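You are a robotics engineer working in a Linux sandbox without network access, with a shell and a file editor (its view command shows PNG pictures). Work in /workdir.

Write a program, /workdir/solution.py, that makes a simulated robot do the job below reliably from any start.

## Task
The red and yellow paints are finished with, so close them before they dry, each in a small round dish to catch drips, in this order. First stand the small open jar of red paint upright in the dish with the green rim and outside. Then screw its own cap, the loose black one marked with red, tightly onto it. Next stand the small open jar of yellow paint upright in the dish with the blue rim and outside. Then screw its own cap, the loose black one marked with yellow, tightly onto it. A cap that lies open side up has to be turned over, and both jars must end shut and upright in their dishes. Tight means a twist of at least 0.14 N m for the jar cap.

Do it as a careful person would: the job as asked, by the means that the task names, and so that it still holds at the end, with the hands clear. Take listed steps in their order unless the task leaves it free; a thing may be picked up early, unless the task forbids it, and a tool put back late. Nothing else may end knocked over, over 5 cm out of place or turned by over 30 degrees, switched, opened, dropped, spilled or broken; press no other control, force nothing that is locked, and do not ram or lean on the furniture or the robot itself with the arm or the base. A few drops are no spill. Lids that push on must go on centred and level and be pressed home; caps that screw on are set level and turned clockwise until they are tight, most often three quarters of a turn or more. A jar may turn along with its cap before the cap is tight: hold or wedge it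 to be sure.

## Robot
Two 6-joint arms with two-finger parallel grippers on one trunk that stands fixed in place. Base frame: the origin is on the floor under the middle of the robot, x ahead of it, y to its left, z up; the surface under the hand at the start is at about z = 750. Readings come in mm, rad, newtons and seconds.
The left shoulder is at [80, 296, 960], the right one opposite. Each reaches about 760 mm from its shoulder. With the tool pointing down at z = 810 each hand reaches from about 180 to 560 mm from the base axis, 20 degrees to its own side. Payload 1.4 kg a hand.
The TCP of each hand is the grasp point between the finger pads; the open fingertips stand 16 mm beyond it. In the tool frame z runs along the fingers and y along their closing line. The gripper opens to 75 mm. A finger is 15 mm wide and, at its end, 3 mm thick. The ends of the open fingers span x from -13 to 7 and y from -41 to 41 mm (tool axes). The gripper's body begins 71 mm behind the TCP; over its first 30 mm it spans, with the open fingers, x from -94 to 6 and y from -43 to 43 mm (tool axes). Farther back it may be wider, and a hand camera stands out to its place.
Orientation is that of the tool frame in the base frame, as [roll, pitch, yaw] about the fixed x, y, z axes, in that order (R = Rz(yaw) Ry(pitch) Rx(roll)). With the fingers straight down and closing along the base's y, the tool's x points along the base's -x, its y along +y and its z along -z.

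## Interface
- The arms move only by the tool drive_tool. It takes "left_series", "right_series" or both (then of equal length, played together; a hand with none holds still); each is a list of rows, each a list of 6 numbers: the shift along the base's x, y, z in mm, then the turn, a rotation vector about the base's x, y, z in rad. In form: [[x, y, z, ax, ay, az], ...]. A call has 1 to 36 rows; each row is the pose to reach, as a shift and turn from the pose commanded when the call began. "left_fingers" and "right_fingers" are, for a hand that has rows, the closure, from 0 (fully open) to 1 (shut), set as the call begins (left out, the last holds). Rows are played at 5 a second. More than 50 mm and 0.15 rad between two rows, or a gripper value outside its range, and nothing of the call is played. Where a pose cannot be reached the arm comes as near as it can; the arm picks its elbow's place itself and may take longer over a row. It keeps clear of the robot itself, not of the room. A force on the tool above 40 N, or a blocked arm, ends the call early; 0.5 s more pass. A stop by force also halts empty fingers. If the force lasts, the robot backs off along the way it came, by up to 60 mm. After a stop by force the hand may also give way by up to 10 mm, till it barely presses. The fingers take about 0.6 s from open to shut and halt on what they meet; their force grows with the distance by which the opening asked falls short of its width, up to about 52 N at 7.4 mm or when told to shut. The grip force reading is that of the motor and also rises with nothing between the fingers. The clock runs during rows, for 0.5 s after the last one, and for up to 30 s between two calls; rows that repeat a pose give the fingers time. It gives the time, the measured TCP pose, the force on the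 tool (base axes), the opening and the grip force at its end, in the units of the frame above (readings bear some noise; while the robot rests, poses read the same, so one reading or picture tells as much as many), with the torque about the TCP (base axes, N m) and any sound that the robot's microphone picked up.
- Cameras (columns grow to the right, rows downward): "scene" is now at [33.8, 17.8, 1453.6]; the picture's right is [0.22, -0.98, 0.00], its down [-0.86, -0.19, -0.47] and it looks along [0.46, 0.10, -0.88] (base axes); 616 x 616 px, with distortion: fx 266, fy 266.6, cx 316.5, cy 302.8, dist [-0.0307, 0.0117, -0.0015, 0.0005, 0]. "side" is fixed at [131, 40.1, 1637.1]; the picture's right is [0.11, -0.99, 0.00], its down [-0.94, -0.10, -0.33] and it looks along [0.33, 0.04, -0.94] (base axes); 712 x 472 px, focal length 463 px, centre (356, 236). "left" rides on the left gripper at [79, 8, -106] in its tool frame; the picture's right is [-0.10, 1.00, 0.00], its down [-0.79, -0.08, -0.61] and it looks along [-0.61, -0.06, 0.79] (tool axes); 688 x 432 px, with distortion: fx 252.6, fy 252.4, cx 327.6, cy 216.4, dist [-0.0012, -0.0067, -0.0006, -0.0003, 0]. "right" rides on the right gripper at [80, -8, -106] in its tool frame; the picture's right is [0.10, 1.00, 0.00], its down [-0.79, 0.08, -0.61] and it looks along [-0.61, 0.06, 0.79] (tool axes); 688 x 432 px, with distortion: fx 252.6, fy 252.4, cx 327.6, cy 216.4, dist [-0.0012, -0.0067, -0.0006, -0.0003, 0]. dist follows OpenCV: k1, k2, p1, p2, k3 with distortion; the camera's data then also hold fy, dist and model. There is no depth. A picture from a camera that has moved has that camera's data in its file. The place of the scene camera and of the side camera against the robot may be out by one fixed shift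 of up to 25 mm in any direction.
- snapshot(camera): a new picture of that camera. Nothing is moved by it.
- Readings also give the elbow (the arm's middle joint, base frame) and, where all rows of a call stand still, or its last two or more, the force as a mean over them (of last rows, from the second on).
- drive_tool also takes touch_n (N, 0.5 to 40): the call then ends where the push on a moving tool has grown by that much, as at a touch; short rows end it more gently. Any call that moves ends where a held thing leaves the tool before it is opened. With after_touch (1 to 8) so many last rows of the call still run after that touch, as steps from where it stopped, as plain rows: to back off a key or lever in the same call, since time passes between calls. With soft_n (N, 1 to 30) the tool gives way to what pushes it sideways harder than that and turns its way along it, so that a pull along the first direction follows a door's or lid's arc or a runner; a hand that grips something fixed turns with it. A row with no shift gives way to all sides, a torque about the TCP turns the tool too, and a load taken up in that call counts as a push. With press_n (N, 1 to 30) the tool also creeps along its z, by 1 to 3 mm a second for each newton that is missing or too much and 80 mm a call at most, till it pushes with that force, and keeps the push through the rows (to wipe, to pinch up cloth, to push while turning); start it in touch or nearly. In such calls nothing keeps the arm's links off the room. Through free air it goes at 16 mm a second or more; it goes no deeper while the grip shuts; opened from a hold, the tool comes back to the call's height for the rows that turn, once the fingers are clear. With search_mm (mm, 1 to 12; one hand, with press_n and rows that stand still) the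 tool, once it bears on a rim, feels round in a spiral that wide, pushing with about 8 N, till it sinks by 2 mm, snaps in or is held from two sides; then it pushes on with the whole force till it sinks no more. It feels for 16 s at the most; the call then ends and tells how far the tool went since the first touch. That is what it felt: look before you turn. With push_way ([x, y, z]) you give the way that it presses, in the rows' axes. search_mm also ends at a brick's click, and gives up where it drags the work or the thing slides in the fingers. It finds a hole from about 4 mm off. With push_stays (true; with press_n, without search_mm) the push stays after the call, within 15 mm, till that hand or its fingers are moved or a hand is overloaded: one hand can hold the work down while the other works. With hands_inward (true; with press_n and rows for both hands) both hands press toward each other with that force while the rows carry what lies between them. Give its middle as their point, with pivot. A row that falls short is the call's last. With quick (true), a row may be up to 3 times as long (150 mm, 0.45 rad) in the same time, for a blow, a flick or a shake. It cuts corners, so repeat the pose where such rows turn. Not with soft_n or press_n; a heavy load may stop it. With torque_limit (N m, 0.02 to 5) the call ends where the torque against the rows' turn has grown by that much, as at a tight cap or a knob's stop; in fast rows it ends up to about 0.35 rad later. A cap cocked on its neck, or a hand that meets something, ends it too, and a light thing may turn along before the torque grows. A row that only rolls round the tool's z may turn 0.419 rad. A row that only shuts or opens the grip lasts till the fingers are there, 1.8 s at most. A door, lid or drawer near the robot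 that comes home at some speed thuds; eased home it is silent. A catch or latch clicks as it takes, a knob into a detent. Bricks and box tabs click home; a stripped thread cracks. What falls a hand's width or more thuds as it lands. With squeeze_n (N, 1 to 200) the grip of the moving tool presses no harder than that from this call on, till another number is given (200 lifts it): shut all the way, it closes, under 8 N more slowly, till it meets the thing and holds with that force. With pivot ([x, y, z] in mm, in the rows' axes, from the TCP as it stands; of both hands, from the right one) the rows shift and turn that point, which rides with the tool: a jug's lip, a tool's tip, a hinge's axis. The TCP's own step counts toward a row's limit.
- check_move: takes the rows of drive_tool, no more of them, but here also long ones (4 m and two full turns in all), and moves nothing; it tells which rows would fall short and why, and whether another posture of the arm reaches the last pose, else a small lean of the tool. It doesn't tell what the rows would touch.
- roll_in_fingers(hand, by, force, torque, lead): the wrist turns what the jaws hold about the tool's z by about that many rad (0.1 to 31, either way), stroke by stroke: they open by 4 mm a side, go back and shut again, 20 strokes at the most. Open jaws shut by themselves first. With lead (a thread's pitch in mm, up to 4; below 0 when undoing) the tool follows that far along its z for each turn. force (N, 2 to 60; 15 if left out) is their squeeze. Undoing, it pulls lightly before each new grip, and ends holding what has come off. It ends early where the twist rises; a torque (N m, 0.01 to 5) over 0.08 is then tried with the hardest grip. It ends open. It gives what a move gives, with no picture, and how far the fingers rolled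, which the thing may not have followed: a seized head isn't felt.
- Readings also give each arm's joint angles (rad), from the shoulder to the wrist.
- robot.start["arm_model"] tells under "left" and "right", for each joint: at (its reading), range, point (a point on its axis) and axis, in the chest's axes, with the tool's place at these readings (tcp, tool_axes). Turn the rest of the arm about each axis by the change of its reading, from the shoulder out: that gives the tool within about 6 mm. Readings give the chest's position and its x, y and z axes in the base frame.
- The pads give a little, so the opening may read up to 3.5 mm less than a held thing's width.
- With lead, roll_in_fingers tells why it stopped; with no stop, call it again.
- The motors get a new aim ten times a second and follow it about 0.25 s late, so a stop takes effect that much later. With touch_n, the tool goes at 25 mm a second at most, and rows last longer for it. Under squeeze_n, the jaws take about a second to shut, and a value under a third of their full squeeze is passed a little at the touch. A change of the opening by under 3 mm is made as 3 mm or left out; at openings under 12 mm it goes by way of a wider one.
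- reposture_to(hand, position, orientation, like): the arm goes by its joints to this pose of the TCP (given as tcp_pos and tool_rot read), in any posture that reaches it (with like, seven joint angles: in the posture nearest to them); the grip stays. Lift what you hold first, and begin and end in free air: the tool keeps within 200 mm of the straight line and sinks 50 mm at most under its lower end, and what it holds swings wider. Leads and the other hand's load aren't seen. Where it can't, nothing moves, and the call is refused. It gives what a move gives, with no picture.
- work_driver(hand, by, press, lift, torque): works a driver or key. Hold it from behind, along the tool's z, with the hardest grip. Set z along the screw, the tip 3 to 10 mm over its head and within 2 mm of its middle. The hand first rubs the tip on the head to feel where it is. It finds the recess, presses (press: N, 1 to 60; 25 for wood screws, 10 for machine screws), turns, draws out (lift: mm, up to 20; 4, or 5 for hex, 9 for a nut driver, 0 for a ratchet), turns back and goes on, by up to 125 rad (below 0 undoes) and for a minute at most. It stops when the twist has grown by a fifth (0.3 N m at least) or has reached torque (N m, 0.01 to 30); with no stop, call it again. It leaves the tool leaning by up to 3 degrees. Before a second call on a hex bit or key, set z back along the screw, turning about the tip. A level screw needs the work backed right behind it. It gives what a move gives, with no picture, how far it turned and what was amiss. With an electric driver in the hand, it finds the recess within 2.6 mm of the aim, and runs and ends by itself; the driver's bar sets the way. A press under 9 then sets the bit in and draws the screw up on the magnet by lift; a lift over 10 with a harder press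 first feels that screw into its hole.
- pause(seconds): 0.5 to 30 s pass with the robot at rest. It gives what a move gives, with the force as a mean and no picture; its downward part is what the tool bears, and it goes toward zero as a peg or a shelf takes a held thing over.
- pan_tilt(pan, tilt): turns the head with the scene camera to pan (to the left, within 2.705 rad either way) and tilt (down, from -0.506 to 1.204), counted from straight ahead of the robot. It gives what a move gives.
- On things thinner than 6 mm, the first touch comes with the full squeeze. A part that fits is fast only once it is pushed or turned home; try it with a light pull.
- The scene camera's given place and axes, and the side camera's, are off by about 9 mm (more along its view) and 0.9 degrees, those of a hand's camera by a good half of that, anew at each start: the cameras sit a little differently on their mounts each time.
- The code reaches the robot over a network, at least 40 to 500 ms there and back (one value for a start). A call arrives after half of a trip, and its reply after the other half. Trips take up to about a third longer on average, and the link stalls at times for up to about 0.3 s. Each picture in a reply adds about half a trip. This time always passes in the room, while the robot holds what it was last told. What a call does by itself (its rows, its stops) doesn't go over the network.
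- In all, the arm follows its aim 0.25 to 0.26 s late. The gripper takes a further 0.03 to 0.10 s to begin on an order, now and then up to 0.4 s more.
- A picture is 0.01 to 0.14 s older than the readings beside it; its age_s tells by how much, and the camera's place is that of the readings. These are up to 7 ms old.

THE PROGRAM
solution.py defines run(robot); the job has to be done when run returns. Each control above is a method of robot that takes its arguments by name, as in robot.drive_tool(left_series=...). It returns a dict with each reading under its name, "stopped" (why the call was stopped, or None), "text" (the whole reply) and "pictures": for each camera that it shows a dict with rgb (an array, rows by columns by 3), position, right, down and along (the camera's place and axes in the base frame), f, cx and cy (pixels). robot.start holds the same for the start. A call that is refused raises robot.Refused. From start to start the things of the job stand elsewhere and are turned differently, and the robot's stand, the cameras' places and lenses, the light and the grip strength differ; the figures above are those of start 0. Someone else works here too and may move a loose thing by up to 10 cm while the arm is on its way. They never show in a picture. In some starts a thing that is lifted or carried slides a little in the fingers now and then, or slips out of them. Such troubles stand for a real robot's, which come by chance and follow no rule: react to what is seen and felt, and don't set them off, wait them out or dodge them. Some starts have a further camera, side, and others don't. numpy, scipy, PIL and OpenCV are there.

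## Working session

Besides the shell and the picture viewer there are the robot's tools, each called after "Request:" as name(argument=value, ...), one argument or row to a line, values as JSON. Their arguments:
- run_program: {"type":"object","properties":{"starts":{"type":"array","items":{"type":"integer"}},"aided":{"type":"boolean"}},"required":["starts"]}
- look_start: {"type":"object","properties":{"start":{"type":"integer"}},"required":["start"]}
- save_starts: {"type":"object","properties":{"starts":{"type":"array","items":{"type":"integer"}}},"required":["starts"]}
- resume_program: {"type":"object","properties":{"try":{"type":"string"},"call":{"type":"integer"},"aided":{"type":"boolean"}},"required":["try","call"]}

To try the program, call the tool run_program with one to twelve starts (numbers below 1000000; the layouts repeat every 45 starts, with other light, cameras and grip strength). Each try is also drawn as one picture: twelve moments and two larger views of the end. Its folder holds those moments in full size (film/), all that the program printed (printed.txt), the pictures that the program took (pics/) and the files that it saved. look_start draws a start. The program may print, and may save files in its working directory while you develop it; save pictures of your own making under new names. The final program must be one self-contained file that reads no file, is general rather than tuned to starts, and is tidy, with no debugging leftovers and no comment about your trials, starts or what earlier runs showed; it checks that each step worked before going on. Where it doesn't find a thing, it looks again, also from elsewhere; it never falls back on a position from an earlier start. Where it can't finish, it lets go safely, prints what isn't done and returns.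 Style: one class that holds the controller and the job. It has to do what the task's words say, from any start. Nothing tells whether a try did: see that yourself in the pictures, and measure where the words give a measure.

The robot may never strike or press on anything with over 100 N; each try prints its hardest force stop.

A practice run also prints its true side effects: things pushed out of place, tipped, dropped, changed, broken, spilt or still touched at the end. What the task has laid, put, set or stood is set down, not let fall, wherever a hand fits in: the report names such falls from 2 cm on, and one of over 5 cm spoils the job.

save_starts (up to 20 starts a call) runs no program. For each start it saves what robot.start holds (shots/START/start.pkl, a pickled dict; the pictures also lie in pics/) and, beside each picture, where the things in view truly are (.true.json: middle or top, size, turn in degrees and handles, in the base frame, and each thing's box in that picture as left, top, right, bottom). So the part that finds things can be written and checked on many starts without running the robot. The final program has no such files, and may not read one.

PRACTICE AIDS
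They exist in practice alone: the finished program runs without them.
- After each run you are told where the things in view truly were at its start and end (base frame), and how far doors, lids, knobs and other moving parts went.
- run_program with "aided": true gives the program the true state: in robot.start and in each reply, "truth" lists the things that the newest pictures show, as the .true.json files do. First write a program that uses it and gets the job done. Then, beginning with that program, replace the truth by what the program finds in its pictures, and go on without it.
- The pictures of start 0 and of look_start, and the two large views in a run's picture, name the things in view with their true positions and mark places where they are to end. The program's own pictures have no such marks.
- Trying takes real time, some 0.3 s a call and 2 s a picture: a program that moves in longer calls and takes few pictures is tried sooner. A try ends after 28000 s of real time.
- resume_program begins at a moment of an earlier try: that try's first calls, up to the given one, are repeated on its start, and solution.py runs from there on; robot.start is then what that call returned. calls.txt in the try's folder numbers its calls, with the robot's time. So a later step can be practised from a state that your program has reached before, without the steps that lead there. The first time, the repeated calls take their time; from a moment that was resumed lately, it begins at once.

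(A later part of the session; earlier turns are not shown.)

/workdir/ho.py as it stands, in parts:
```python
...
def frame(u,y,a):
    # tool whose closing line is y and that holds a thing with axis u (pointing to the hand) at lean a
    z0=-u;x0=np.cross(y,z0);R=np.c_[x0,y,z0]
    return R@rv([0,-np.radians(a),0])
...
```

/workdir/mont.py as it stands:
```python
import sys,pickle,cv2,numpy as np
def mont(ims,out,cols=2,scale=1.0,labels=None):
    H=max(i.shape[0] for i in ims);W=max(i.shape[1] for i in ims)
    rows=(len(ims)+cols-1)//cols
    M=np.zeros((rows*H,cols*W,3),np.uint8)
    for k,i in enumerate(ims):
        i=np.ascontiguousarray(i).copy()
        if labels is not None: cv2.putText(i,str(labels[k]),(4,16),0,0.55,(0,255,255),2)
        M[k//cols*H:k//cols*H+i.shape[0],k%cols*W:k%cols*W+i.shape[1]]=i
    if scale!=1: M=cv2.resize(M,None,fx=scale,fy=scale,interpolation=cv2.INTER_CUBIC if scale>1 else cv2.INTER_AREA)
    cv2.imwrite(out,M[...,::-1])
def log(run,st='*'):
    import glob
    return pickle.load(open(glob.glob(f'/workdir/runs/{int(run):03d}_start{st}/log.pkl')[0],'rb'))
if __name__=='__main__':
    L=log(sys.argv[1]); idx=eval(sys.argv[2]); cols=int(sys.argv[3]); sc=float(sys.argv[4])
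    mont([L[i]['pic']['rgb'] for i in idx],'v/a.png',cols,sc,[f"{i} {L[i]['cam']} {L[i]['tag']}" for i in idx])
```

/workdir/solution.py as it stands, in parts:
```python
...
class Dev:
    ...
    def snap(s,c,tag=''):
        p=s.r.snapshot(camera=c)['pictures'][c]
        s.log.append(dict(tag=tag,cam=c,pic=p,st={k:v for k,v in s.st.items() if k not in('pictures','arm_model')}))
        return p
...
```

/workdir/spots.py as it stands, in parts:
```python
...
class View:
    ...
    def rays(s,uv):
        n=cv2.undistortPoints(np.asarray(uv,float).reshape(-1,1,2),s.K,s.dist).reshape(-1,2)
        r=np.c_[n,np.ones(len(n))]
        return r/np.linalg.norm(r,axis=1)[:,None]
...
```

```bash
mkdir -p /workdir/src; cd /workdir/src; cat > a_head.py <<'EOF'
"""Stand the red and the yellow paint jar in their dishes and screw their caps on.

Lengths are in mm, angles in rad unless a name says degrees, all in the base frame.
The arms' readings are corrected with the paint spots on the table, which the
hand cameras map at the start and use as landmarks from then on.
"""
from types import SimpleNamespace

import cv2
import numpy as np
from scipy import ndimage
from scipy.optimize import least_squares
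from scipy.spatial.transform import Rotation

PAINTS = (("red", "green"), ("yellow", "blue"))     # paint and the colour of its dish
SIDE = {"left": 1.0, "right": -1.0}
JOINTS = [0, 1, 3, 4, 5, 6]
UP = np.array([0.0, 0.0, 1.0])

TABLE = 750.0
JAR_R, JAR_H, NECK_R, MOUTH_R, SHOULDER_H = 16.0, 36.0, 14.2, 12.0, 26.0
CAP_R, CAP_H, LABEL_R = 15.7, 11.7, 12.5
DISH_R, DISH_H, DISH_FLOOR = 42.0, 30.0, 3.5

OPEN = 75.0
FINGER_MARK = np.array([6.6, 38.5, 8.3])            # where an open finger looks 10 px wide
PLAY = np.array([5.0, 14.0, 11.0, 6.0, 5.0, 5.0]) * 1e-3      # lag of each joint by friction
STIFFNESS = np.array([80.0, 80.0, 80.0, 40.0, 15.0, 15.0])    # N m a rad
STEP = np.array([1.0, 1.0, 1.0, 1.5, 2.0, 3.0]) * 1e-3        # least joint move worth asking for

# x, y (towards the hand's own side), z, heading and lean in degrees
SURVEY = ((330, 200, 950, 0, 0), (400, 160, 890, 45, 0), (380, 120, 900, -70, 0),
          (450, 70, 900, -60, 30), (560, 40, 890, -5, 40), (540, 130, 900, -20, 25))
PARK = (230, 400, 980, 0, 0)


class Setback(Exception):
    """A step did not work out; it may be tried again."""


# ---------------------------------------------------------------- geometry

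def turn(vector):
    return Rotation.from_rotvec(vector).as_matrix()


def turn_between(to, start):
    return Rotation.from_matrix(to @ start.T).as_rotvec()


def unit(v):
    return v / np.linalg.norm(v, axis=-1, keepdims=True)


def wrap(angle):
    return (angle + np.pi) % (2 * np.pi) - np.pi


def ramp(x, zero, one):
    return np.clip((x - zero) / (one - zero), 0, 1)


def tool_turn(heading, lean=0.0):
    """Fingers down, then leaning towards the heading, with the camera behind them."""
    return turn(heading * UP) @ turn([0, -lean, 0]) @ np.diag([-1.0, 1.0, -1.0])


def ring(radius, height, first=0, last=345, count=24):
    a = np.radians(np.linspace(first, last, count))
    return np.c_[radius * np.cos(a), radius * np.sin(a), np.full(count, float(height))]


def finger_points(width):
    """Points on the outside of both fingers, in the tool frame."""
    points = []
    for z, back, thick in ((16, -8, 2), (8, -16, 3.5), (0, -24, 5), (-8, -32, 7), (-16, -40, 9),
                           (-28, -56, 15), (-42, -86, 26)):
        points += [[x, side * (width / 2 + t), z] for x in np.linspace(7, back, 4)
                   for t in (0, thick) for side in (1, -1)]
    return np.array(points)


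def hand_points(width, camera):
    """Points on the outside of the whole hand, in the tool frame."""
    half = max(45, width / 2 + 28)
    body = [[x, y, z] for x in (7, -44, -94) for y in (-half, 0, half) for z in (-50, -75)]
    stalk = [[x, camera[1], -110] for x in (0, 20, 40, 60)]
    lens = [84, camera[1], -110] + 16 * np.r_[np.eye(3), -np.eye(3)]
    wrist = [ring(r, z, 0, 315, 8) + [-44, 0, 0] for r, z in ((30, -130), (45, -180), (45, -250))]
    return np.vstack([finger_points(width), body, stalk, lens, *wrist])


def clearance(points, posts):
    """Least distance from the points to upright posts (x, y, radius, top)."""
    if not len(posts):
        return np.inf
    posts = np.asarray(posts)
    beside = np.linalg.norm(points[:, None, :2] - posts[:, :2], axis=2) - posts[:, 2]
    return np.maximum(beside, points[:, None, 2] - posts[:, 3]).min()


# ---------------------------------------------------------------- pictures

def make_view(camera, picture):
    axes = np.array([picture["right"], picture["down"], picture["along"]]).T
    matrix = np.array([[picture["f"], 0, picture["cx"]],
                       [0, picture.get("fy", picture["f"]), picture["cy"]], [0, 0, 1.0]])
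    rgb = picture["rgb"].astype(np.float32)
    return SimpleNamespace(camera=camera, rgb=cv2.GaussianBlur(rgb, (0, 0), 0.6), matrix=matrix,
                           dist=np.array(picture.get("dist", np.zeros(5)), float),
                           p=np.array(picture["position"], float),
                           R=Rotation.from_matrix(axes).as_matrix(),
                           free=np.ones(rgb.shape[:2], np.float32), maps=None, joints=None)


def project(view, points):
    c = (points - view.p) @ view.R
    depth = np.maximum(c[..., 2], 1e-3)
    x, y = c[..., 0] / depth, c[..., 1] / depth
    k1, k2, p1, p2, k3 = view.dist
    r2 = np.minimum(x * x + y * y, 3.5)
    gain = 1 + r2 * (k1 + r2 * (k2 + r2 * k3))
    x, y = (x * gain + 2 * p1 * x * y + p2 * (r2 + 2 * x * x),
            y * gain + 2 * p2 * x * y + p1 * (r2 + 2 * y * y))
    m = view.matrix
    return np.stack([m[0, 2] + m[0, 0] * x, m[1, 2] + m[1, 1] * y], -1)


def sample(image, pixels):
    """The image at pixels of shape (rows, columns, 2); zero outside of it."""
    pixels = np.clip(pixels, -9, 9999).astype(np.float32)
    return cv2.remap(image, pixels[..., 0], pixels[..., 1], cv2.INTER_LINEAR)


def table_grid(step, xs=(150, 850), ys=(-480, 480)):
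    x, y = np.meshgrid(np.arange(*xs, step), np.arange(*ys, step), indexing="ij")
    return np.dstack([x, y, np.full(x.shape, TABLE)])


def log_colour(rgb):
    """Red over green, green over blue and brightness, as logarithms."""
    log = np.log(rgb + 8)
    return np.stack([log[..., 0] - log[..., 1], log[..., 1] - log[..., 2], log.mean(-1)], -1)


def colour_maps(view):
    """How much each pixel looks like each colour, judged against the table's wood."""
    if view.maps is not None:
        return view.maps
    colour = log_colour(view.rgb)
    pixels = project(view, table_grid(8.0))
    top = sample(colour, pixels)[sample(view.free, pixels) > 0.99]
    top = top[top[:, 2] > 4.3]
    wood = np.array([0.17, 0.25, 5.1])
    if len(top) > 50:
        warmth = top[:, 0] + top[:, 1]
        wood = np.median(top[warmth >= np.percentile(warmth, 45)], axis=0)
    a, b, light = np.moveaxis(colour - (wood - [0.17, 0.26, 0]).astype(np.float32), -1, 0)
    hue, strength = np.arctan2(b, a), np.hypot(a, b)

    def tint(middle, half, least):
        return ramp(np.abs(wrap(hue - middle)), half + 0.12, half) * ramp(strength, least, 1.5 * least)

    dark = ramp(light, -0.55, -1.05)
    off_wood = np.hypot(a - 0.55 * np.clip(0.55 * a + 0.84 * b, 0, 0.4),
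                        b - 0.84 * np.clip(0.55 * a + 0.84 * b, 0, 0.4))
    maps = {"red": tint(0.03, 0.3, 0.35), "yellow": tint(1.42, 0.22, 0.38),
            "green": tint(2.6, 0.6, 0.1), "blue": tint(-2.1, 0.7, 0.06),
            "dark": dark, "black": dark * ramp(strength, 0.6, 0.4),
            "pale": ramp(strength, 0.26, 0.16) * (1 - dark),
            "wood": tint(0.98, 0.25, 0.15) * ramp(strength, 0.6, 0.5) * ramp(light, -0.8, -0.5),
            "thing": np.maximum(dark, ramp(off_wood, 0.08, 0.18))}
    view.maps = {name: m.astype(np.float32) for name, m in maps.items()}
    return view.maps


def find_spots(view):
    """The paint spots in a view: their rays in the camera's axes, and their hues."""
    grid = table_grid(1.0, (120, 900), (-520, 520))
    pixels, way = project(view, grid), grid - view.p
    depth, drop = way @ view.R[:, 2], view.p[2] - TABLE
    usable = ((sample(view.free, pixels) > 0.99) & (depth > 10)
              & (depth ** 2 < 6 * view.matrix[0, 0] * drop) & (np.linalg.norm(way, axis=2) < 4.5 * drop))
    usable = cv2.erode(usable.astype(np.uint8), np.ones((25, 25)), borderValue=0) > 0
    colour = cv2.GaussianBlur(log_colour(sample(view.rgb, pixels)) * np.float32([1, 0.6, 0.25]), (0, 0), 1.5)
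    ground = cv2.medianBlur(cv2.medianBlur(colour[::3, ::3].copy(), 5)[::2, ::2].copy(), 5)
    ground = cv2.warpAffine(cv2.GaussianBlur(ground, (0, 0), 0.6), np.float32([[6, 0, 0], [0, 6, 0]]),
                            colour.shape[1::-1], borderMode=cv2.BORDER_REPLICATE)
    odd = colour - ground
    size, chroma = np.linalg.norm(odd, axis=2), np.linalg.norm(odd[..., :2], axis=2)
    peaks = ((chroma == cv2.dilate(chroma, np.ones((9, 9)))) & (chroma > 0.03) & (chroma < 0.45)
             & usable & (ground[..., 2] > 1.0))
    across = np.mgrid[-12:13, -12:13]
    places, hues = [], []
    for i, j in zip(*np.nonzero(peaks)):
        patch, peak = np.s_[i - 12:i + 13, j - 12:j + 13], chroma[i, j]
        share = odd[patch][..., :2] @ odd[i, j, :2] / peak ** 2
        labels = ndimage.label(share > 0.5)[0]
        spot = labels == labels[12, 12]
        if np.hypot(*across)[spot].max() > 11.5 or spot.sum() < 8:
            continue
        around = ndimage.binary_dilation(spot, iterations=7) & ~ndimage.binary_dilation(spot, iterations=4)
        if (np.percentile(size[patch][around], 85) > min(0.035, 0.55 * peak)
                or size[patch][spot].max() > 2 * peak + 0.02):
            continue
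        weight = np.minimum(share - 0.5, 0.3) * spot
        places.append(grid[i, j] + [*((across * weight).sum((1, 2)) / weight.sum()), 0])
        hues.append(np.arctan2(odd[i, j, 1], odd[i, j, 0]))
    return unit(np.reshape(places, (-1, 3)) - view.p) @ view.R, np.array(hues)


def finger_mark(grey, guess):
    """The pixel in the middle of a dark fingertip where it is 10 px wide, or None."""
    u, v = np.round(guess).astype(int)
    patch = grey[v - 30:v + 35, u - 32:u + 33]
    labels = ndimage.label(patch < 0.5 * (np.percentile(patch, 3) + np.median(patch[:20])))[0]
    if not labels[-1].any():
        return None
    finger = labels == np.bincount(labels[-1][labels[-1] > 0]).argmax()
    slope, cuts = np.gradient(patch, axis=1), []
    for row, line in enumerate(finger):
        columns = np.nonzero(line)[0]
        if 6 <= len(columns) <= 15 and columns[0] > 3 and columns[-1] < len(line) - 4:
            edges = []
            for first, sign in ((columns[0] - 2, -1), (columns[-1] - 1, 1)):
                k = first + np.argmax(sign * slope[row, first:first + 4])
                a, b, c = sign * slope[row, k - 1:k + 2]
                edges.append(k + 0.5 * (a - c) / min(a - 2 * b + c, -1e-6))
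            cuts.append([row, edges[1] - edges[0], np.mean(edges)])
    if len(cuts) < 6:
        return None
    rows, widths, middles = np.array(cuts).T
    taper = np.polyfit(rows, widths, 1)
    if not 0.5 < taper[0] < 1.2 or np.std(widths - np.polyval(taper, rows)) > 0.5:
        return None
    row = (10 - taper[1]) / taper[0]
    return np.array([np.polyval(np.polyfit(rows, middles, 1), row) + u - 32, row + v - 30])


def probe(view, name, feet, points):
    """Mean of a colour map at points about each foot, whose x axis faces the camera.

    It is nan where most of the points are hidden or out of the picture.
    """
    ahead = unit((view.p - feet) * [1, 1, 0] + [1e-6, 0, 0])
    axes = np.stack([ahead, np.cross(UP, ahead), np.broadcast_to(UP, ahead.shape)], 1)
    pixels = project(view, feet[:, None] + points @ axes)
    free = sample(view.free, pixels)
    mean = (sample(colour_maps(view)[name], pixels) * free).sum(1) / np.maximum(free.sum(1), 1e-6)
    return np.where(free.mean(1) > 0.6, mean, np.nan)


def likeness(view, kind, colour, feet):
    """From 0 to 1: how much the view looks as if such a thing stood on each foot."""
    def share(name, *rings):
        return probe(view, name, feet, np.vstack(rings))

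    if kind == "jar":
        rim = share(colour, ring(13, JAR_H), ring(10.5, JAR_H, 90, 270, 9), ring(14, JAR_H - 4, -60, 60, 7))
        beyond = share(colour, ring(18, JAR_H, 90, 270, 13))
        return rim * (1 - 0.8 * beyond) * (1 - share("black", ring(15, JAR_H - 9, -60, 60, 9)))
    if kind == "cap":
        wall = share("dark", ring(14.5, CAP_H), *(ring(CAP_R, h, -60, 60, 9) for h in (3, 7)))
        beyond = share("dark", ring(19.5, CAP_H, 90, 270, 13), ring(21, 0, -70, 70, 9))
        top = share(colour, ring(3, CAP_H, 0, 300, 6), ring(7, CAP_H, 0, 330, 12), ring(10, CAP_H))
        black = share("black", ring(CAP_R, 6, -60, 60, 9))
        return wall * (1 - 0.8 * beyond) * ramp(top, 0.03, 0.3) * ramp(black, 0.1, 0.5)
    if kind == "dish":
        inside = share("pale", ring(37, DISH_H), ring(31, DISH_H))
        return inside * (1 - share("pale", ring(46, DISH_H, 70, 290, 20), ring(47, 4, -60, 60, 9)))
    height = {"tall": JAR_H, "low": CAP_H}[kind]
    return share("thing", ring(12.5, height - 1), *(ring(13, h * height, -75, 75, 7) for h in (0.3, 0.6)))


def joint_likeness(views, kind, colour, feet):
    """The likeness over all the views that show each foot."""
    scores = np.array([likeness(view, kind, colour, feet) for view in views])
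    return np.nansum(scores, axis=0) / np.maximum(np.isfinite(scores).sum(0), 1)


def circle_edges(view, centre, axis, arcs):
    """Points and tangents of arcs (radius, height, first, last) about an axis; 0 degrees faces the camera."""
    side = unit(np.cross(axis, view.p - centre))
    axes = np.array([np.cross(side, axis), side, axis])
    points = np.vstack([ring(r, h, a, b, int((b - a) / 6) + 1) for r, h, a, b in arcs])
    return points @ axes, np.cross(UP, points) @ axes


def fit_edges(view, centre, points, tangents, ways, reach, darker=None):
    """Slide a contour about a centre along the given ways till it lies on the picture's edges.

    darker is +1 or -1 for each point if its inner or outer side is known to be the darker.
    Returns the centre and the share of the contour that lies on an edge.
    """
    pixels = project(view, centre + points)
    along = unit(project(view, centre + points + 0.01 * tangents) - pixels)
    normals = np.c_[along[:, 1], -along[:, 0]]
    outward = project(view, centre + 1.05 * points) - pixels
    normals *= np.where((normals * outward).sum(1) < 0, -0.9, 0.9)[:, None]
    free = sample(view.free, pixels[None])[0]
    ways = np.array(ways, float)
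    for span in (reach, reach / 4, reach / 16):
        steps = np.stack(np.meshgrid(*[np.linspace(-span, span, 13)] * len(ways)), -1).reshape(-1, len(ways))
        centres = centre + steps @ ways
        pixels = project(view, centres[:, None] + points)
        change = sample(view.rgb, pixels + normals) - sample(view.rgb, pixels - normals)
        edge = np.linalg.norm(change, axis=2) if darker is None else np.maximum(change.sum(2) * darker, 0) / 1.7
        scores = (np.sqrt(edge + 4) * free).sum(1)
        centre = centres[scores.argmax()]
    return centre, ((edge[scores.argmax()] > 15) * free).sum() / len(free)


def sharpen(view, kind, foot):
    """The exact foot of a thing that stands near the given one."""
    level = np.eye(3)[:2]
    if kind == "jar":
        arcs = [(MOUTH_R, 0, 0, 354), (NECK_R, 0, 90, 270)]
        top = foot + JAR_H * UP
        return fit_edges(view, top, *circle_edges(view, top, UP, arcs), level, 3)[0] - JAR_H * UP
    if kind == "cap":
        arcs = [(CAP_R, CAP_H / 2, 85, 275), (CAP_R, -CAP_H / 2, -85, 85)]
        middle = foot + CAP_H / 2 * UP
        return fit_edges(view, middle, *circle_edges(view, middle, UP, arcs), level, 3, 1)[0] - CAP_H / 2 * UP
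    top = foot + DISH_H * UP
    arcs = [(DISH_R - 1.5, 0, 0, 354), (DISH_R, 0, 90, 270)]
    return fit_edges(view, top, *circle_edges(view, top, UP, arcs), level, 4)[0] - DISH_H * UP
EOF
cat > b_arm.py <<'EOF'


class PaintCloser:
    """The controller of both arms and the job that they do."""

    def __init__(self, robot):
        self.robot = robot
        self.reading = robot.start
        self.arms = {hand: self.make_arm(hand) for hand in SIDE}
        self.spots, self.hues = np.zeros((0, 3)), np.zeros(0)
        self.lift = 0.0             # how much higher the arms stand over the table than they are told to
        self.scene_pose = None
        self.things = {}            # (kind, colour): the middle of its foot
        self.clutter = np.zeros((0, 4))

    # ------------------------------------------------------------ the arms' model

    def make_arm(self, hand):
        start = self.robot.start
        model, chest = start["arm_model"][hand], np.array(start["chest position"])
        p, R = self.read_pose(hand)
        camera = make_view(hand, start["pictures"][hand])
        told = ((camera.p - p) @ R, R.T @ camera.R)
        at = np.array(model["at"])[JOINTS]
        return SimpleNamespace(
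            at=at, limits=np.array(model["range"])[JOINTS], points=np.array(model["point"])[JOINTS] + chest,
            axes=unit(np.array(model["axis"])[JOINTS]), tcp=np.array(model["tcp"]) + chest,
            tool=Rotation.from_matrix(np.array(model["tool_axes"]).T).as_matrix(),
            told_mount=told, mount=told, zero=np.zeros(6), fixes=[], fix_weights=None,
            joints=at.copy(), aim=at.copy(), aim_pose=(p, R), lag=np.array([-PLAY, PLAY]), width=OPEN)

    def read_pose(self, hand):
        return (np.array(self.reading[hand + "_tcp_pos"]),
                Rotation.from_euler("xyz", self.reading[hand + "_tool_rot"]).as_matrix())

    def chain(self, hand, joints):
        """The tool's place, axes and Jacobian by the arm's plain model."""
        arm = self.arms[hand]
        R, shift, points, axes = np.eye(3), np.zeros(3), [], []
        for point, axis, step in zip(arm.points, arm.axes, turn(arm.axes * (joints - arm.at)[:, None])):
            points.append(R @ point + shift)
            axes.append(R @ axis)
            shift, R = shift + R @ (point - step @ point), R @ step
        p = R @ arm.tcp + shift
        return p, R @ arm.tool, np.vstack([np.cross(axes, p - points).T, np.transpose(axes)])

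    def true_chain(self, hand, joints):
        """The same with the joints' true zeros and what the cameras found at postures like this."""
        arm = self.arms[hand]
        p, R, jacobian = self.chain(hand, joints + arm.zero)
        p = p + self.lift * UP
        if arm.fixes:
            fix = self.kinship(joints[None], np.array([f[0] for f in arm.fixes]))[0] @ arm.fix_weights
            p, R = p + fix[:3], turn(fix[3:]) @ R
        return p, R, jacobian

    @staticmethod
    def kinship(a, b):
        gap = (((a[:, None] - b) * [1, 1, 1, 0.7, 0.7, 0.4]) ** 2).sum(2)
        return np.exp(-gap / 0.5) + 0.3 * np.exp(-gap / 0.02)

    def add_fix(self, hand, joints, p, R):
        """Remember where the tool truly was at these joint readings; older finds count less."""
        arm = self.arms[hand]
        model_p, model_R, _ = self.chain(hand, joints + arm.zero)
        arm.fixes.append((joints, np.r_[p - model_p - self.lift * UP, turn_between(R, model_R)]))
        postures, errors = (np.array(column) for column in zip(*arm.fixes))
        doubt = np.r_[np.full(len(postures) - 1, 0.2), 0.02]
        arm.fix_weights = np.linalg.solve(self.kinship(postures, postures) + np.diag(doubt), errors)

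    def solve(self, hand, p, R, joints, chain=None):
        """The joint readings for a pose of the tool, near the given ones; None if it is out of reach."""
        limits, scale = self.arms[hand].limits, np.array([1, 1, 1, 200, 200, 200])
        for _ in range(40):
            at_p, at_R, jacobian = (chain or self.true_chain)(hand, joints)
            error = np.r_[p - at_p, turn_between(R, at_R)] * scale
            if np.linalg.norm(error) < 0.03:
                return joints
            jacobian = jacobian * scale[:, None]
            step = np.linalg.solve(jacobian.T @ jacobian + 20 * np.eye(6), jacobian.T @ error)
            joints = joints + step * min(1, 0.4 / np.abs(step).max())
            if chain is None:
                joints = np.clip(joints, limits[:, 0] + 0.04, limits[:, 1] - 0.04)
        return None

    def posture(self, hand, p, R):
        """The joint readings for a pose, elbow up, and the room that they leave; None if out of reach."""
        joints = self.solve(hand, p, R, np.array([0.4, 0.8, 1.6, 0.4, 1.57, 0.0]))
        if joints is None:
            return None, 0.0
        limits = self.arms[hand].limits
        return joints, min((joints - limits[:, 0]).min(), (limits[:, 1] - joints).min(), joints[2] - 0.4)

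    def pose(self, hand):
        return self.true_chain(hand, self.arms[hand].joints)[:2]

    def heading_to(self, hand, p):
        """The heading of a place as seen from the hand's shoulder."""
        way = p - self.arms[hand].points[0]
        return np.arctan2(way[1], way[0])

    # ------------------------------------------------------------ moving

    def send(self, hand, aims, **options):
        """Play joint aims as rows and take up the readings."""
        arm = self.arms[hand]
        for first in range(0, len(aims), 36):
            poses = [self.chain(hand, aim)[:2] for aim in aims[first:first + 36]]
            rows = [[*map(float, p - arm.aim_pose[0]), *map(float, turn_between(R, arm.aim_pose[1]))]
                    for p, R in poses]
            self.reading = self.robot.drive_tool(**{hand + "_series": rows}, **options)
            arm.aim, arm.aim_pose = aims[first:first + 36][-1], poses[-1]
            arm.width = self.reading[hand + "_width"]
            rough = np.array(self.reading[hand + "_joint angles"])[JOINTS]
            exact = self.solve(hand, *self.read_pose(hand), rough, self.chain)
            arm.joints = rough if exact is None else exact
            if self.reading["stopped"]:
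                arm.aim, arm.aim_pose = arm.joints, self.read_pose(hand)
                raise Setback(f"the {hand} arm {self.reading['stopped']}")

    def follow(self, hand, path, push=None, learn=True):
        """Lead the joints along a path, ahead of it by their friction and by what a push needs."""
        arm = self.arms[hand]
        expected, aim, aims = arm.joints, arm.aim, []
        way = np.zeros(6)
        for joints in path:
            moves = np.abs(joints - expected) > STEP
            way = np.where(moves, np.sign(joints - expected), way)
            load = 0.0 if push is None else self.true_chain(hand, joints)[2][:3].T @ push / 1000 / STIFFNESS
            aim = np.where(moves | (way != 0) & (way * (joints - expected) > 0),
                           joints + np.where(way > 0, arm.lag[1], arm.lag[0]) + load, aim)
            expected = np.where(moves, joints, expected)
            aims.append(aim)
        self.send(hand, aims + [aim])
        if learn:
            lag = arm.aim - arm.joints
            arm.lag[1] = np.where(way > 0, np.clip(lag, -PLAY, 3 * PLAY), arm.lag[1])
            arm.lag[0] = np.where(way < 0, np.clip(lag, -3 * PLAY, PLAY), arm.lag[0])

    @staticmethod
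    def eased(length):
        """Shares of a way of so many rows at full speed, with a gentle start and end."""
        count = int(np.ceil(length + min(3, 2 * np.sqrt(length)) + 1e-6))
        speed = np.minimum(np.minimum(np.arange(1, count + 1), np.arange(count, 0, -1)), 4)
        return np.cumsum(speed) / speed.sum()

    def line(self, hand, p, R, speed):
        """The joints' path for a straight way of the tool, at so many mm a row."""
        joints = self.arms[hand].joints
        start_p, start_R = self.pose(hand)
        swing, path = turn_between(R, start_R), []
        for share in self.eased(max(np.linalg.norm(p - start_p), 300 * np.linalg.norm(swing)) / speed):
            joints = self.solve(hand, start_p + share * (p - start_p), turn(share * swing) @ start_R, joints)
            if joints is None:
                raise Setback(f"the {hand} arm cannot reach along its way")
            path.append(joints)
        return path

    def move(self, hand, p, R=None, speed=25.0, within=None):
        """Move the tool straight to a true pose; with within, correct till it is that near."""
        R = self.pose(hand)[1] if R is None else R
        self.follow(hand, self.line(hand, p, R, speed))
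        for _ in range(6 if within else 0):
            at_p, at_R = self.pose(hand)
            if np.linalg.norm(at_p - p) < within and np.linalg.norm(turn_between(R, at_R)) < 0.01 * within:
                break
            self.follow(hand, self.line(hand, p, R, speed))

    def swing(self, hand, joints):
        """Go to a posture with all joints moving evenly."""
        start = self.arms[hand].joints
        poses = [self.chain(hand, start + share * (joints - start)) for share in np.linspace(0, 1, 11)]
        pace = max(max(np.linalg.norm(b[0] - a[0]) / 32, np.linalg.norm(turn_between(b[1], a[1])) / 0.1)
                   for a, b in zip(poses, poses[1:]))
        self.follow(hand, [start + share * (joints - start) for share in self.eased(10 * pace)])

    def travel(self, hand, p, R):
        """Go to a pose in free air, by way of higher ones if something stands between."""
        goal = self.posture(hand, p, R)[0]
        if goal is None:
            raise Setback(f"the {hand} arm cannot reach {np.round(p)}")
        start, (start_p, start_R) = self.arms[hand].joints, self.pose(hand)
        body, posts = self.hand_points(hand), self.posts()

        def room(joints):
            at_p, at_R, _ = self.true_chain(hand, joints)
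            points = at_p + body @ at_R.T
            return min(clearance(points, posts), points[:, 2].min() - TABLE)

        needed = min(25, room(start) - 3, room(goal) - 3)
        for rise in (0, 30, 60, 100):
            stops = [self.solve(hand, start_p + rise * UP, start_R, start), self.solve(hand, p + rise * UP, R, goal)]
            stops = [own if stop is None else stop for stop, own in zip(stops, (start, goal))]
            if all(room(stops[0] + share * (stops[1] - stops[0])) > needed for share in np.linspace(0, 1, 20)):
                break
        for joints in stops + [goal]:
            if np.abs(joints - self.arms[hand].joints).max() > 0.03:
                self.swing(hand, joints)

    def go_to(self, hand, station):
        x, y, z, heading, lean = station
        self.travel(hand, np.array([x, SIDE[hand] * y, z], float),
                    tool_turn(SIDE[hand] * np.radians(heading), np.radians(lean)))

    def grip(self, hand, width, force=200):
        """Set the fingers' opening; at 0 they shut with this force. Returns the opening that they reach."""
        rows = 8 if width == 0 else 3
        self.send(hand, [self.arms[hand].aim] * rows, squeeze_n=force, **{hand + "_fingers": 1 - width / OPEN})
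        return self.arms[hand].width

    def hand_points(self, hand, width=None):
        arm = self.arms[hand]
        return hand_points(arm.width if width is None else width, arm.mount[0])
EOF
cat > c_see.py <<'EOF'

    # ------------------------------------------------------------ where the cameras are

    def take(self, camera):
        """A new picture, with its camera placed by the arm's model or as it was mapped."""
        view = make_view(camera, self.robot.snapshot(camera=camera)["pictures"][camera])
        if camera not in SIDE:
            if self.scene_pose:
                view.p, view.R = self.scene_pose
            return view
        arm = self.arms[camera]
        R = view.R @ arm.told_mount[1].T
        joints = self.solve(camera, view.p - R @ arm.told_mount[0], R, arm.joints, self.chain)
        view.joints = arm.joints = arm.joints if joints is None else joints
        view.p, view.R = self.camera_pose(camera, view.joints)
        self.hide_fingers(view, arm.width)
        return view

    def camera_pose(self, hand, joints):
        p, R, _ = self.true_chain(hand, joints)
        place, axes = self.arms[hand].mount
        return p + R @ place, R @ axes

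    def tool_view(self, view):
        """The same picture with its camera placed in the tool frame."""
        place, axes = self.arms[view.camera].mount
        return SimpleNamespace(**{**vars(view), "p": place, "R": axes})

    def hide_fingers(self, view, width):
        own, fingers = self.tool_view(view), finger_points(width)
        hidden = np.zeros(view.free.shape, np.uint8)
        for side in (1, -1):
            pixels = project(own, fingers[side * fingers[:, 1] >= 0])
            cv2.fillConvexPoly(hidden, cv2.convexHull(np.round(pixels).astype(np.int32)), 1)
        hidden[int(project(own, np.array([7.0, 0, -45]))[1]):] = 1
        view.free = 1 - cv2.dilate(hidden, np.ones((5, 5))).astype(np.float32)

    def pair_spots(self, view, p, R, tolerance):
        """Which of a view's spots are which landmarks, if its camera is at this pose."""
        if not len(view.rays) or not len(self.spots):
            return np.zeros(0, int), np.zeros(0, int)
        gaps = np.linalg.norm(view.rays[:, None] - unit(self.spots - p) @ R, axis=2)
        gaps += np.abs(wrap(view.hues[:, None] - self.hues)) > 0.6
        own = np.nonzero(gaps.min(1) < tolerance)[0]
        return own, gaps.argmin(1)[own]

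    def fit_camera(self, view, R, tolerances, doubt):
        """Fit a camera's pose to the landmarks, from the axes R on; doubt is that of the view's own pose.

        Returns the pose and how many spots agree with it.
        """
        x = np.r_[0, 0, 0, turn_between(R, view.R)]
        pivot = view.p + 130 * view.R[:, 2]

        def pose(x):
            return pivot + x[:3] + turn(x[3:]) @ (view.p - pivot), turn(x[3:]) @ view.R

        def errors(x):
            p, R = pose(x)
            reach = np.linalg.norm(self.spots[known] - p, axis=1, keepdims=True)
            miss = ((self.spots[known] - p) / reach @ R - view.rays[own]) / np.hypot(0.001, 0.2 / reach)
            return np.r_[(miss / (1 + (miss ** 2).sum(1, keepdims=True) / 4) ** 0.35).ravel(),
                         x / np.repeat(doubt, 3)]

        x[:3] = (turn(x[3:]) - np.eye(3)) @ (pivot - view.p)
        for tolerance in tolerances:
            own, known = self.pair_spots(view, *pose(x), tolerance)
            x = least_squares(errors, x, x_scale=np.repeat([1, 0.005], 3), method="lm").x
        return *pose(x), len(self.pair_spots(view, *pose(x), 0.008)[0])

    def match_roughly(self, view):
        """Place a camera whose pose may be off by many degrees; True if enough spots agree."""
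        seen, known = view.rays @ view.R.T, unit(self.spots - view.p)
        own, other = np.nonzero((np.linalg.norm(seen[:, None] - known, axis=2) < 0.28)
                                & (np.abs(wrap(view.hues[:, None] - self.hues)) < 0.5))
        seen, known = seen[own], known[other]
        guesses = [turn(b * spin) @ turn(np.cross(a, b)) for a, b in zip(seen, known)
                   for spin in np.arange(-0.15, 0.16, 0.03)]
        guesses.sort(key=lambda g: -np.exp(-((seen @ g.T - known) ** 2).sum(1) / 0.02 ** 2).sum())
        fits = [self.fit_camera(view, g @ view.R, (0.035, 0.025, 0.015, 0.01), (20, 0.08)) for g in guesses[:8]]
        p, R, count = max(fits, key=lambda fit: fit[2], default=(None, None, 0))
        if count >= 7:
            view.p, view.R = p, R
        return count >= 7

    def add_spots(self, view):
        new = np.setdiff1d(np.arange(len(view.rays)), self.pair_spots(view, view.p, view.R, 0.025)[0])
        ways = view.rays[new] @ view.R.T
        self.spots = np.r_[self.spots, view.p + ways * (TABLE - view.p[2]) / ways[:, 2:]]
        self.hues = np.r_[self.hues, view.hues[new]]

    def find_mount(self, hand, views):
        """Place a hand's camera against its open fingertips."""
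        own = self.tool_view(views[0])
        marks = FINGER_MARK * np.array([[1, 1, 1], [1, -1, 1]])
        for level in (70, 50, 100):
            grey = np.percentile([view.rgb.mean(2) for view in views], level, axis=0)
            pixels = [finger_mark(grey, guess) for guess in project(own, marks)]
            if all(pixel is not None for pixel in pixels):
                shift = least_squares(lambda d: (project(own, marks - d) - pixels).ravel(), np.zeros(3)).x
                self.arms[hand].mount = (own.p + shift, own.R)
                return
        raise Setback(f"the {hand} camera does not show its fingertips clearly")

    def adjust(self, views, tolerance):
        """Fit the cameras, the landmarks, the joints' zeros and the cameras' tilts to each other."""
        pairs = [self.pair_spots(view, view.p, view.R, tolerance) for view in views]
        counts = np.bincount(np.concatenate([known for _, known in pairs]), minlength=len(self.spots))
        first_spot = 6 * len(views)
        first_arm = {"left": first_spot + 2 * len(counts), "right": first_spot + 2 * len(counts) + 9}
        size = first_arm["right"] + 10
        for _ in range(6):
            normal, slope = 1e-4 * np.eye(size), np.zeros(size)

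            def add(error, columns, jacobian, doubt):
                error, jacobian = error / doubt, jacobian / np.reshape(doubt, (-1, 1))
                normal[np.ix_(columns, columns)] += jacobian.T @ jacobian
                slope[columns] += jacobian.T @ error

            for k, (view, (own, known)) in enumerate(zip(views, pairs)):
                columns = list(range(6 * k, 6 * k + 6))
                for ray, j in zip(view.rays[own] @ view.R.T, known):
                    reach = np.linalg.norm(self.spots[j] - view.p)
                    way = (self.spots[j] - view.p) / reach
                    across = (np.eye(3) - np.outer(way, way)) / reach
                    add(way - ray, columns + [first_spot + 2 * j, first_spot + 2 * j + 1],
                        np.c_[-across, np.cross(np.eye(3), ray).T * -1, across[:, :2]],
                        np.hypot(0.001, np.linalg.norm(way - ray) / 1.5))
                if view.camera not in SIDE:
                    add(np.r_[view.p - view.told[0], turn_between(view.R, view.told[1])], columns,
                        np.eye(6), np.repeat([25, 0.03], 3))
                    continue
                arm, first = self.arms[view.camera], first_arm[view.camera]
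                p, R = self.camera_pose(view.camera, view.joints)
                tcp, _, jacobian = self.true_chain(view.camera, view.joints)
                jacobian[:3] += np.cross(jacobian[3:].T, p - tcp).T
                tilt = np.r_[np.cross(R.T, p - tcp).T, R]
                add(np.r_[view.p - p, turn_between(view.R, R)], columns + list(range(first, first + 9)) + [size - 1],
                    np.c_[np.eye(6), -jacobian, -tilt, -np.eye(6)[2]], np.repeat([1.2, 0.005], 3))
            for hand, first in first_arm.items():
                arm = self.arms[hand]
                add(np.r_[arm.zero, turn_between(arm.told_mount[1].T, arm.mount[1].T)], list(range(first, first + 9)),
                    np.eye(9), np.array([0.02, 0.02, 0.02, 0.06, 0.06, 0.06, 0.008, 0.008, 0.008]))
            add(np.array([self.lift]), [size - 1], np.eye(1), 5.0)

            step = -np.linalg.solve(normal, slope)
            for view, change in zip(views, step[:first_spot].reshape(-1, 6)):
                view.p, view.R = view.p + change[:3], turn(change[3:]) @ view.R
            self.spots[:, :2] += step[first_spot:first_arm["left"]].reshape(-1, 2)
            self.lift += step[-1]
            for hand, first in first_arm.items():
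                arm = self.arms[hand]
                tilt = turn(arm.mount[1] @ step[first + 6:first + 9])
                anchor = FINGER_MARK * [1, 0, 1]
                arm.zero = arm.zero + step[first:first + 6]
                arm.mount = (anchor + tilt @ (arm.mount[0] - anchor), tilt @ arm.mount[1])
        self.spots, self.hues = self.spots[counts >= 2], self.hues[counts >= 2]

    def note_fix(self, view):
        place, axes = self.arms[view.camera].mount
        R = view.R @ axes.T
        self.add_fix(view.camera, view.joints, view.p - R @ place, R)

    def map_table(self, scene, hand_views):
        """Map the table's spots and calibrate both arms by them; returns the views that were placed."""
        for hand, views in hand_views.items():
            self.find_mount(hand, views)
            for view in views:
                self.hide_fingers(view, OPEN)
        views = [scene] + [view for views in hand_views.values() for view in views]
        for view in views:
            view.told = (view.p, view.R)
            view.rays, view.hues = find_spots(view)
        self.add_spots(scene)
        placed = [scene]
        for view in 2 * views[1:]:
            if not any(view is other for other in placed) and self.match_roughly(view):
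                self.add_spots(view)
                placed.append(view)
        if any(sum(view.camera == hand for view in placed) < 3 for hand in SIDE):
            raise Setback("the hand cameras find too few landmarks on the table")
        self.adjust(placed, 0.02)
        for view in placed:
            view.rays, view.hues = find_spots(view)
            self.add_spots(view)
        self.adjust(placed, 0.012)
        self.adjust(placed, 0.006)
        self.scene_pose = (scene.p, scene.R)
        for view in placed[1:]:
            self.note_fix(view)
        return placed

    def survey(self):
        """Look over the table with all cameras; the arms end parked."""
        for hand in SIDE:
            self.go_to(hand, PARK)
        self.robot.pan_tilt(pan=0.0, tilt=1.05)
        scene, hand_views = self.take("scene"), {hand: [] for hand in SIDE}
        for hand, views in hand_views.items():
            for station in SURVEY:
                self.go_to(hand, station)
                views.append(self.take(hand))
            self.go_to(hand, PARK)
        return self.map_table(scene, hand_views)

    def look(self, hand):
        """A picture of a hand's camera, placed by the landmarks; it also corrects the arm's model."""
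        view = self.take(hand)
        view.rays, view.hues = find_spots(view)
        p, R, view.agree = self.fit_camera(view, view.R, (0.035, 0.02, 0.01), (1.5, 0.008))
        if view.agree >= 3:
            view.p, view.R = p, R
            self.note_fix(view)
        return view

    # ------------------------------------------------------------ where the things are

    @staticmethod
    def scan(views, kind, colour, xs, ys, height=TABLE, step=2.0):
        """The feet in a range, and how much the views look as if such a thing stood on each."""
        feet = table_grid(step, xs, ys).reshape(-1, 3) + (height - TABLE) * UP
        parts = np.array_split(feet, len(feet) // 5000 + 1)
        return feet, np.concatenate([joint_likeness(views, kind, colour, part) for part in parts])

    def find_near(self, view, kind, colour, foot, reach=12):
        """The exact foot of a thing near the given one, or None if the view does not show it there."""
        feet, scores = self.scan([view], kind, colour, foot[0] + np.array([-reach, reach + 1]),
                                 foot[1] + np.array([-reach, reach + 1]), foot[2], 1.0)
        if scores.max() < 0.45:
            return None
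        return sharpen(view, kind, feet[scores > 0.95 * scores.max()].mean(0))

    def find_anywhere(self, views, kind, colour):
        """The foot of a thing wherever it is on the table, or None."""
        feet, scores = self.scan(views, kind, colour, (190, 780), (-360, 360), step=4.0 if kind == "dish" else 3.0)
        found = []
        while scores.max() > 0.3 and len(found) < 4:
            foot = feet[scores.argmax()]
            scores[np.linalg.norm(feet - foot, axis=1) < (60 if kind == "dish" else 20)] = 0
            near, close = self.scan(views, kind, colour, foot[0] + np.array([-5, 6]), foot[1] + np.array([-5, 6]), step=1.0)
            foot, score = near[close > 0.97 * close.max()].mean(0), close.max()
            if kind == "dish":
                score *= self.dish_colour(views, colour, foot)
            found.append((score, foot))
        score, foot = max(found, key=lambda item: item[0], default=(0, None))
        return foot if score > 0.35 else None

    @staticmethod
    def dish_colour(views, colour, foot):
        """From 0 to 1: how clearly the dish at this foot has a rim and an outside of this colour."""
        outside = np.vstack([ring(DISH_R - 0.5, DISH_H), ring(DISH_R - 1, DISH_H - 4, -70, 70, 12),
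                             ring(DISH_R - 3, DISH_H - 9, -70, 70, 12)])
        shares = {name: np.nan_to_num([probe(view, name, foot[None], outside)[0] for view in views]).max()
                  for _, name in PAINTS}
        return ramp(shares[colour], 0, 0.08) * shares[colour] / (sum(shares.values()) + 1e-6)

    def map_clutter(self, views):
        """Posts wherever something of a jar's or a cap's size stands, other than the things of the job."""
        posts = []
        for kind, height, least in (("tall", JAR_H + 3, 0.75), ("low", CAP_H, 0.65)):
            feet, scores = self.scan(views, kind, None, (190, 820), (-450, 450), step=4.0)
            for (own, _), foot in self.things.items():
                scores[np.linalg.norm(feet - foot, axis=1) < (DISH_R + 20 if own == "dish" else 26)] = 0
            for post in posts:
                scores[np.linalg.norm(feet[:, :2] - post[:2], axis=1) < 24] = 0
            while scores.max() > least:
                foot = feet[scores.argmax()]
                posts.append([*foot[:2], JAR_R, TABLE + height])
                scores[np.linalg.norm(feet - foot, axis=1) < 24] = 0
        self.clutter = np.reshape(posts, (-1, 4))

    def posts(self, *but):
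        """All that stands on the table as posts (x, y, radius, top), but for the given things."""
        sizes = {"jar": (JAR_R, JAR_H + 3), "cap": (CAP_R, CAP_H), "dish": (DISH_R, DISH_H)}
        own = [[*foot[:2], sizes[name[0]][0], foot[2] + sizes[name[0]][1]]
               for name, foot in self.things.items() if name not in but]
        return np.r_[self.clutter, np.reshape(own, (-1, 4))]

    def take_stock(self, views):
        for paint, dish in PAINTS:
            for name in (("jar", paint), ("cap", paint), ("dish", dish)):
                foot = self.find_anywhere(views, *name)
                if foot is not None:
                    self.things[name] = foot
        self.map_clutter(views)
EOF
cat > dev.py <<'EOF'


import pickle, time, traceback
np.set_printoptions(precision=2, suppress=True, linewidth=190)
class Dev(PaintCloser):
    def __init__(self, robot):
        self.logf=open('dev.txt','w'); self.views=[]; self.trk=[]; self.tag=''
        super().__init__(robot)
    def say(self,*a):
        print('%6.1f'%self.reading['time'],*a,file=self.logf,flush=True)
    def take(self,camera):
        v=super().take(camera); self.views.append(v); v.tag=self.tag; v.time=self.reading['time']; v.prior=(v.p,v.R)
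        if camera in SIDE: v.mount=self.arms[camera].mount; v.width=self.arms[camera].width
        return v
    def look(self,hand):
        v=super().look(hand)
        self.say('  look',len(self.views)-1,hand,'spots',len(v.rays),v.agree,'d',(v.p+130*v.R[:,2])-(v.prior[0]+130*v.prior[1][:,2]),np.degrees(turn_between(v.R,v.prior[1])))
        return v
    def send(self,hand,aims,**o):
        try: super().send(hand,aims,**o)
        finally:
            r=self.reading;a=self.arms[hand]
            self.trk.append(dict(t=r['time'],hand=hand,tag=self.tag,aim=a.aim.copy(),q=a.joints.copy(),pose=self.pose(hand),F=r[hand+'_contact_force'],T=r[hand+'_ft_torque'],w=a.width,gf=r[hand+'_gripper_force'],J=self.chain(hand,a.joints)[2]))
            extra=[l for l in r['text'].split('\n') if not l.startswith(('time','left','right','chest','head'))]
            if extra: self.say('  TEXT',extra)
    def dump(self):
        out=[]
        for v in self.views:
            d=dict(vars(v)); d['rgb']=cv2.imencode('.png',np.round(v.rgb).astype(np.uint8))[1]; d['maps']=None; d['free']=np.packbits(v.free>0.5); out.append(d)
        pickle.dump(dict(views=out,trk=self.trk,state={k:v for k,v in vars(self).items() if k not in('robot','logf','views','trk','reading')}),open('dump.pkl','wb'))
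def devrun(robot,f):
    d=Dev(robot)
    try: f(d)
    except Exception: d.say(traceback.format_exc()); print(traceback.format_exc()[-600:])
    finally: d.dump()
EOF
cat > ../t1.py <<'EOF'
def run(robot):
    def f(d):
        t=time.process_time();views=d.survey();d.say('placed',len(views),len(d.spots),'lift',d.lift,time.process_time()-t)
        for h,a in d.arms.items(): d.say(h,np.degrees(a.zero),a.mount[0]-a.told_mount[0],np.degrees(turn_between(a.mount[1],a.told_mount[1])),np.abs([x[1] for x in a.fixes]).max(0)*[1,1,1,57,57,57])
        t=time.process_time();d.take_stock(views);d.say(d.things,len(d.clutter),time.process_time()-t)
        h='left';p=np.array([440,120,775.]);R=tool_turn(-0.2)
        p,R=(np.array([480,180,775.]),tool_turn(-0.2)) if clearance(p[None],d.posts())<60 else (p,R)
        def st(tag,p,R):
            a,b=d.pose(h);A=d.arms[h];J=d.chain(h,A.joints)[2]
            tau=J.T@np.r_[np.array(d.reading[h+'_contact_force'])/1000,d.reading[h+'_ft_torque']]
            d.say(tag,a-p,np.degrees(turn_between(b,R)),'lag',(A.aim-A.joints)*1000,'tau',tau,d.reading[h+'_contact_force'])
        d.travel(h,p+60*UP,R);d.look(h)
        for dp in([0,0,0],[10,0,0],[0,0,0],[0,10,0],[0,0,0],[0,0,10],[0,0,0]):
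            d.move(h,p+dp,R,speed=10);st('first',p+dp,R);t=d.reading['time'];d.move(h,p+dp,R,within=0.6);st('then %.1f'%(d.reading['time']-t),p+dp,R);d.look(h)
        q=d.solve(h,p-9*UP,R,d.arms[h].joints)
        for F in(4,8,15,25,30):
            J=d.chain(h,q)[2];d.send(h,[q+J[:3].T@(-F*UP)/1000/STIFFNESS]*5);st('push %d'%F,p-9*UP,R);d.look(h)
        d.move(h,p+60*UP,R);d.go_to(h,PARK)
    devrun(robot,f)
EOF
cd ..; cat > mk.sh <<'EOF'
#!/bin/bash
cd /workdir; cat src/[a-f]_*.py src/dev.py $1 > solution.py; python3 -m py_compile solution.py
EOF
chmod +x mk.sh; ./mk.sh t1.py
cat > off1.py <<'EOF'
import sys,os,pickle,time
os.chdir('/tmp');sys.path.insert(0,'/workdir')
from solution import *
from mont import log
from kin import load
for st in(0,10):
    L=log(5,st)
    class Rb:
        start=load(st)
        def snapshot(s,camera): return {'pictures':{camera:s.pic}}
    r=Rb();d=Dev(r)
    def tk(e):
        r.pic=e['pic']
        if e['cam'] in SIDE: d.arms[e['cam']].joints=np.array(e['st'][e['cam']+'_joint angles'])[JOINTS]
        return d.take(e['cam'])
    sc=tk(L[0]);E={h:[e for e in L if e['cam']==h] for h in SIDE}
    t=time.time();views=d.map_table(sc,{h:[tk(e) for e in E[h][:6]] for h in SIDE});print(len(views),len(d.spots),d.lift,time.time()-t)
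    for h,a in d.arms.items(): print(h,np.degrees(a.zero),a.mount[0]-a.told_mount[0],np.degrees(turn_between(a.mount[1],a.told_mount[1])),np.abs([x[1] for x in a.fixes]).max(0)*[1,1,1,57,57,57])
    t=time.time();d.take_stock(views);print(d.things,time.time()-t);print(d.clutter[:,[0,1,3]].astype(int).tolist())
EOF
python3 off1.py
```

```text
13 59 0.9122260793754235 5.02605414390564
left [ 2.08  0.06 -0.32 -2.62  2.32 -1.47] [-2.3  -3.45  4.72] [0.17 0.01 0.02] [0.38 1.23 0.83 0.14 0.16 0.29]
right [-1.67  0.14  0.2   1.56  0.86  5.86] [ 4.41 -6.27 -3.5 ] [ 0.07 -0.01  0.06] [1.18 1.08 1.79 0.44 0.32 0.25]
{('jar', 'red'): array([590.8, -28.6, 750. ]), ('cap', 'red'): array([570.56,  94.78, 750.  ]), ('dish', 'green'): array([331.21, 177.29, 750.  ]), ('jar', 'yellow'): array([656.29, -28.57, 750.  ]), ('cap', 'yellow'): array([664.8,  91.4, 750. ]), ('dish', 'blue'): array([338.17, -54.83, 750.  ])} 13.311107158660889
[[194, 282, 789], [694, -30, 789], [190, -442, 789], [190, 306, 789], [218, 326, 789], [622, -30, 789], [230, 350, 761], [710, 78, 761], [622, -110, 761], [194, 330, 761], [190, 258, 761], [190, 446, 761], [190, 422, 761], [190, 354, 761], [610, 446, 761], [610, -362, 761], [190, 398, 761], [614, 82, 761], [718, -30, 761], [214, 302, 761], [230, 374, 761], [626, -342, 761]]
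13 59 0.7335907208952653 5.217843770980835
left [-1.59  0.55 -0.9   0.01 -0.6  -0.18] [ 8.84 -1.65 -4.16] [ 0.58 -0.35 -0.02] [0.94 1.04 1.09 0.22 0.22 0.18]
right [-0.08 -0.3   0.46 -3.22 -1.63  0.38] [ 2.34 -1.24 -0.22] [-0.31 -0.68  0.07] [1.06 1.32 2.48 0.54 0.31 0.28]
{('jar', 'red'): array([547.6, -57.8, 750. ]), ('cap', 'red'): array([523.5,  64. , 750. ]), ('dish', 'green'): array([267.5, 148. , 750. ]), ('jar', 'yellow'): array([613.5, -54.5, 750. ]), ('cap', 'yellow'): array([616.71,  66.  , 750.  ]), ('dish', 'blue'): array([ 411.33, -101.11,  750.  ])} 14.209206581115723
[[650, -54, 789], [574, -54, 789], [586, -138, 761], [662, 54, 761], [190, 162, 761], [586, -390, 761], [558, 302, 761], [570, 54, 761], [534, -118, 761], [674, -58, 761], [602, -370, 761], [190, 186, 761], [574, -78, 761]]
```

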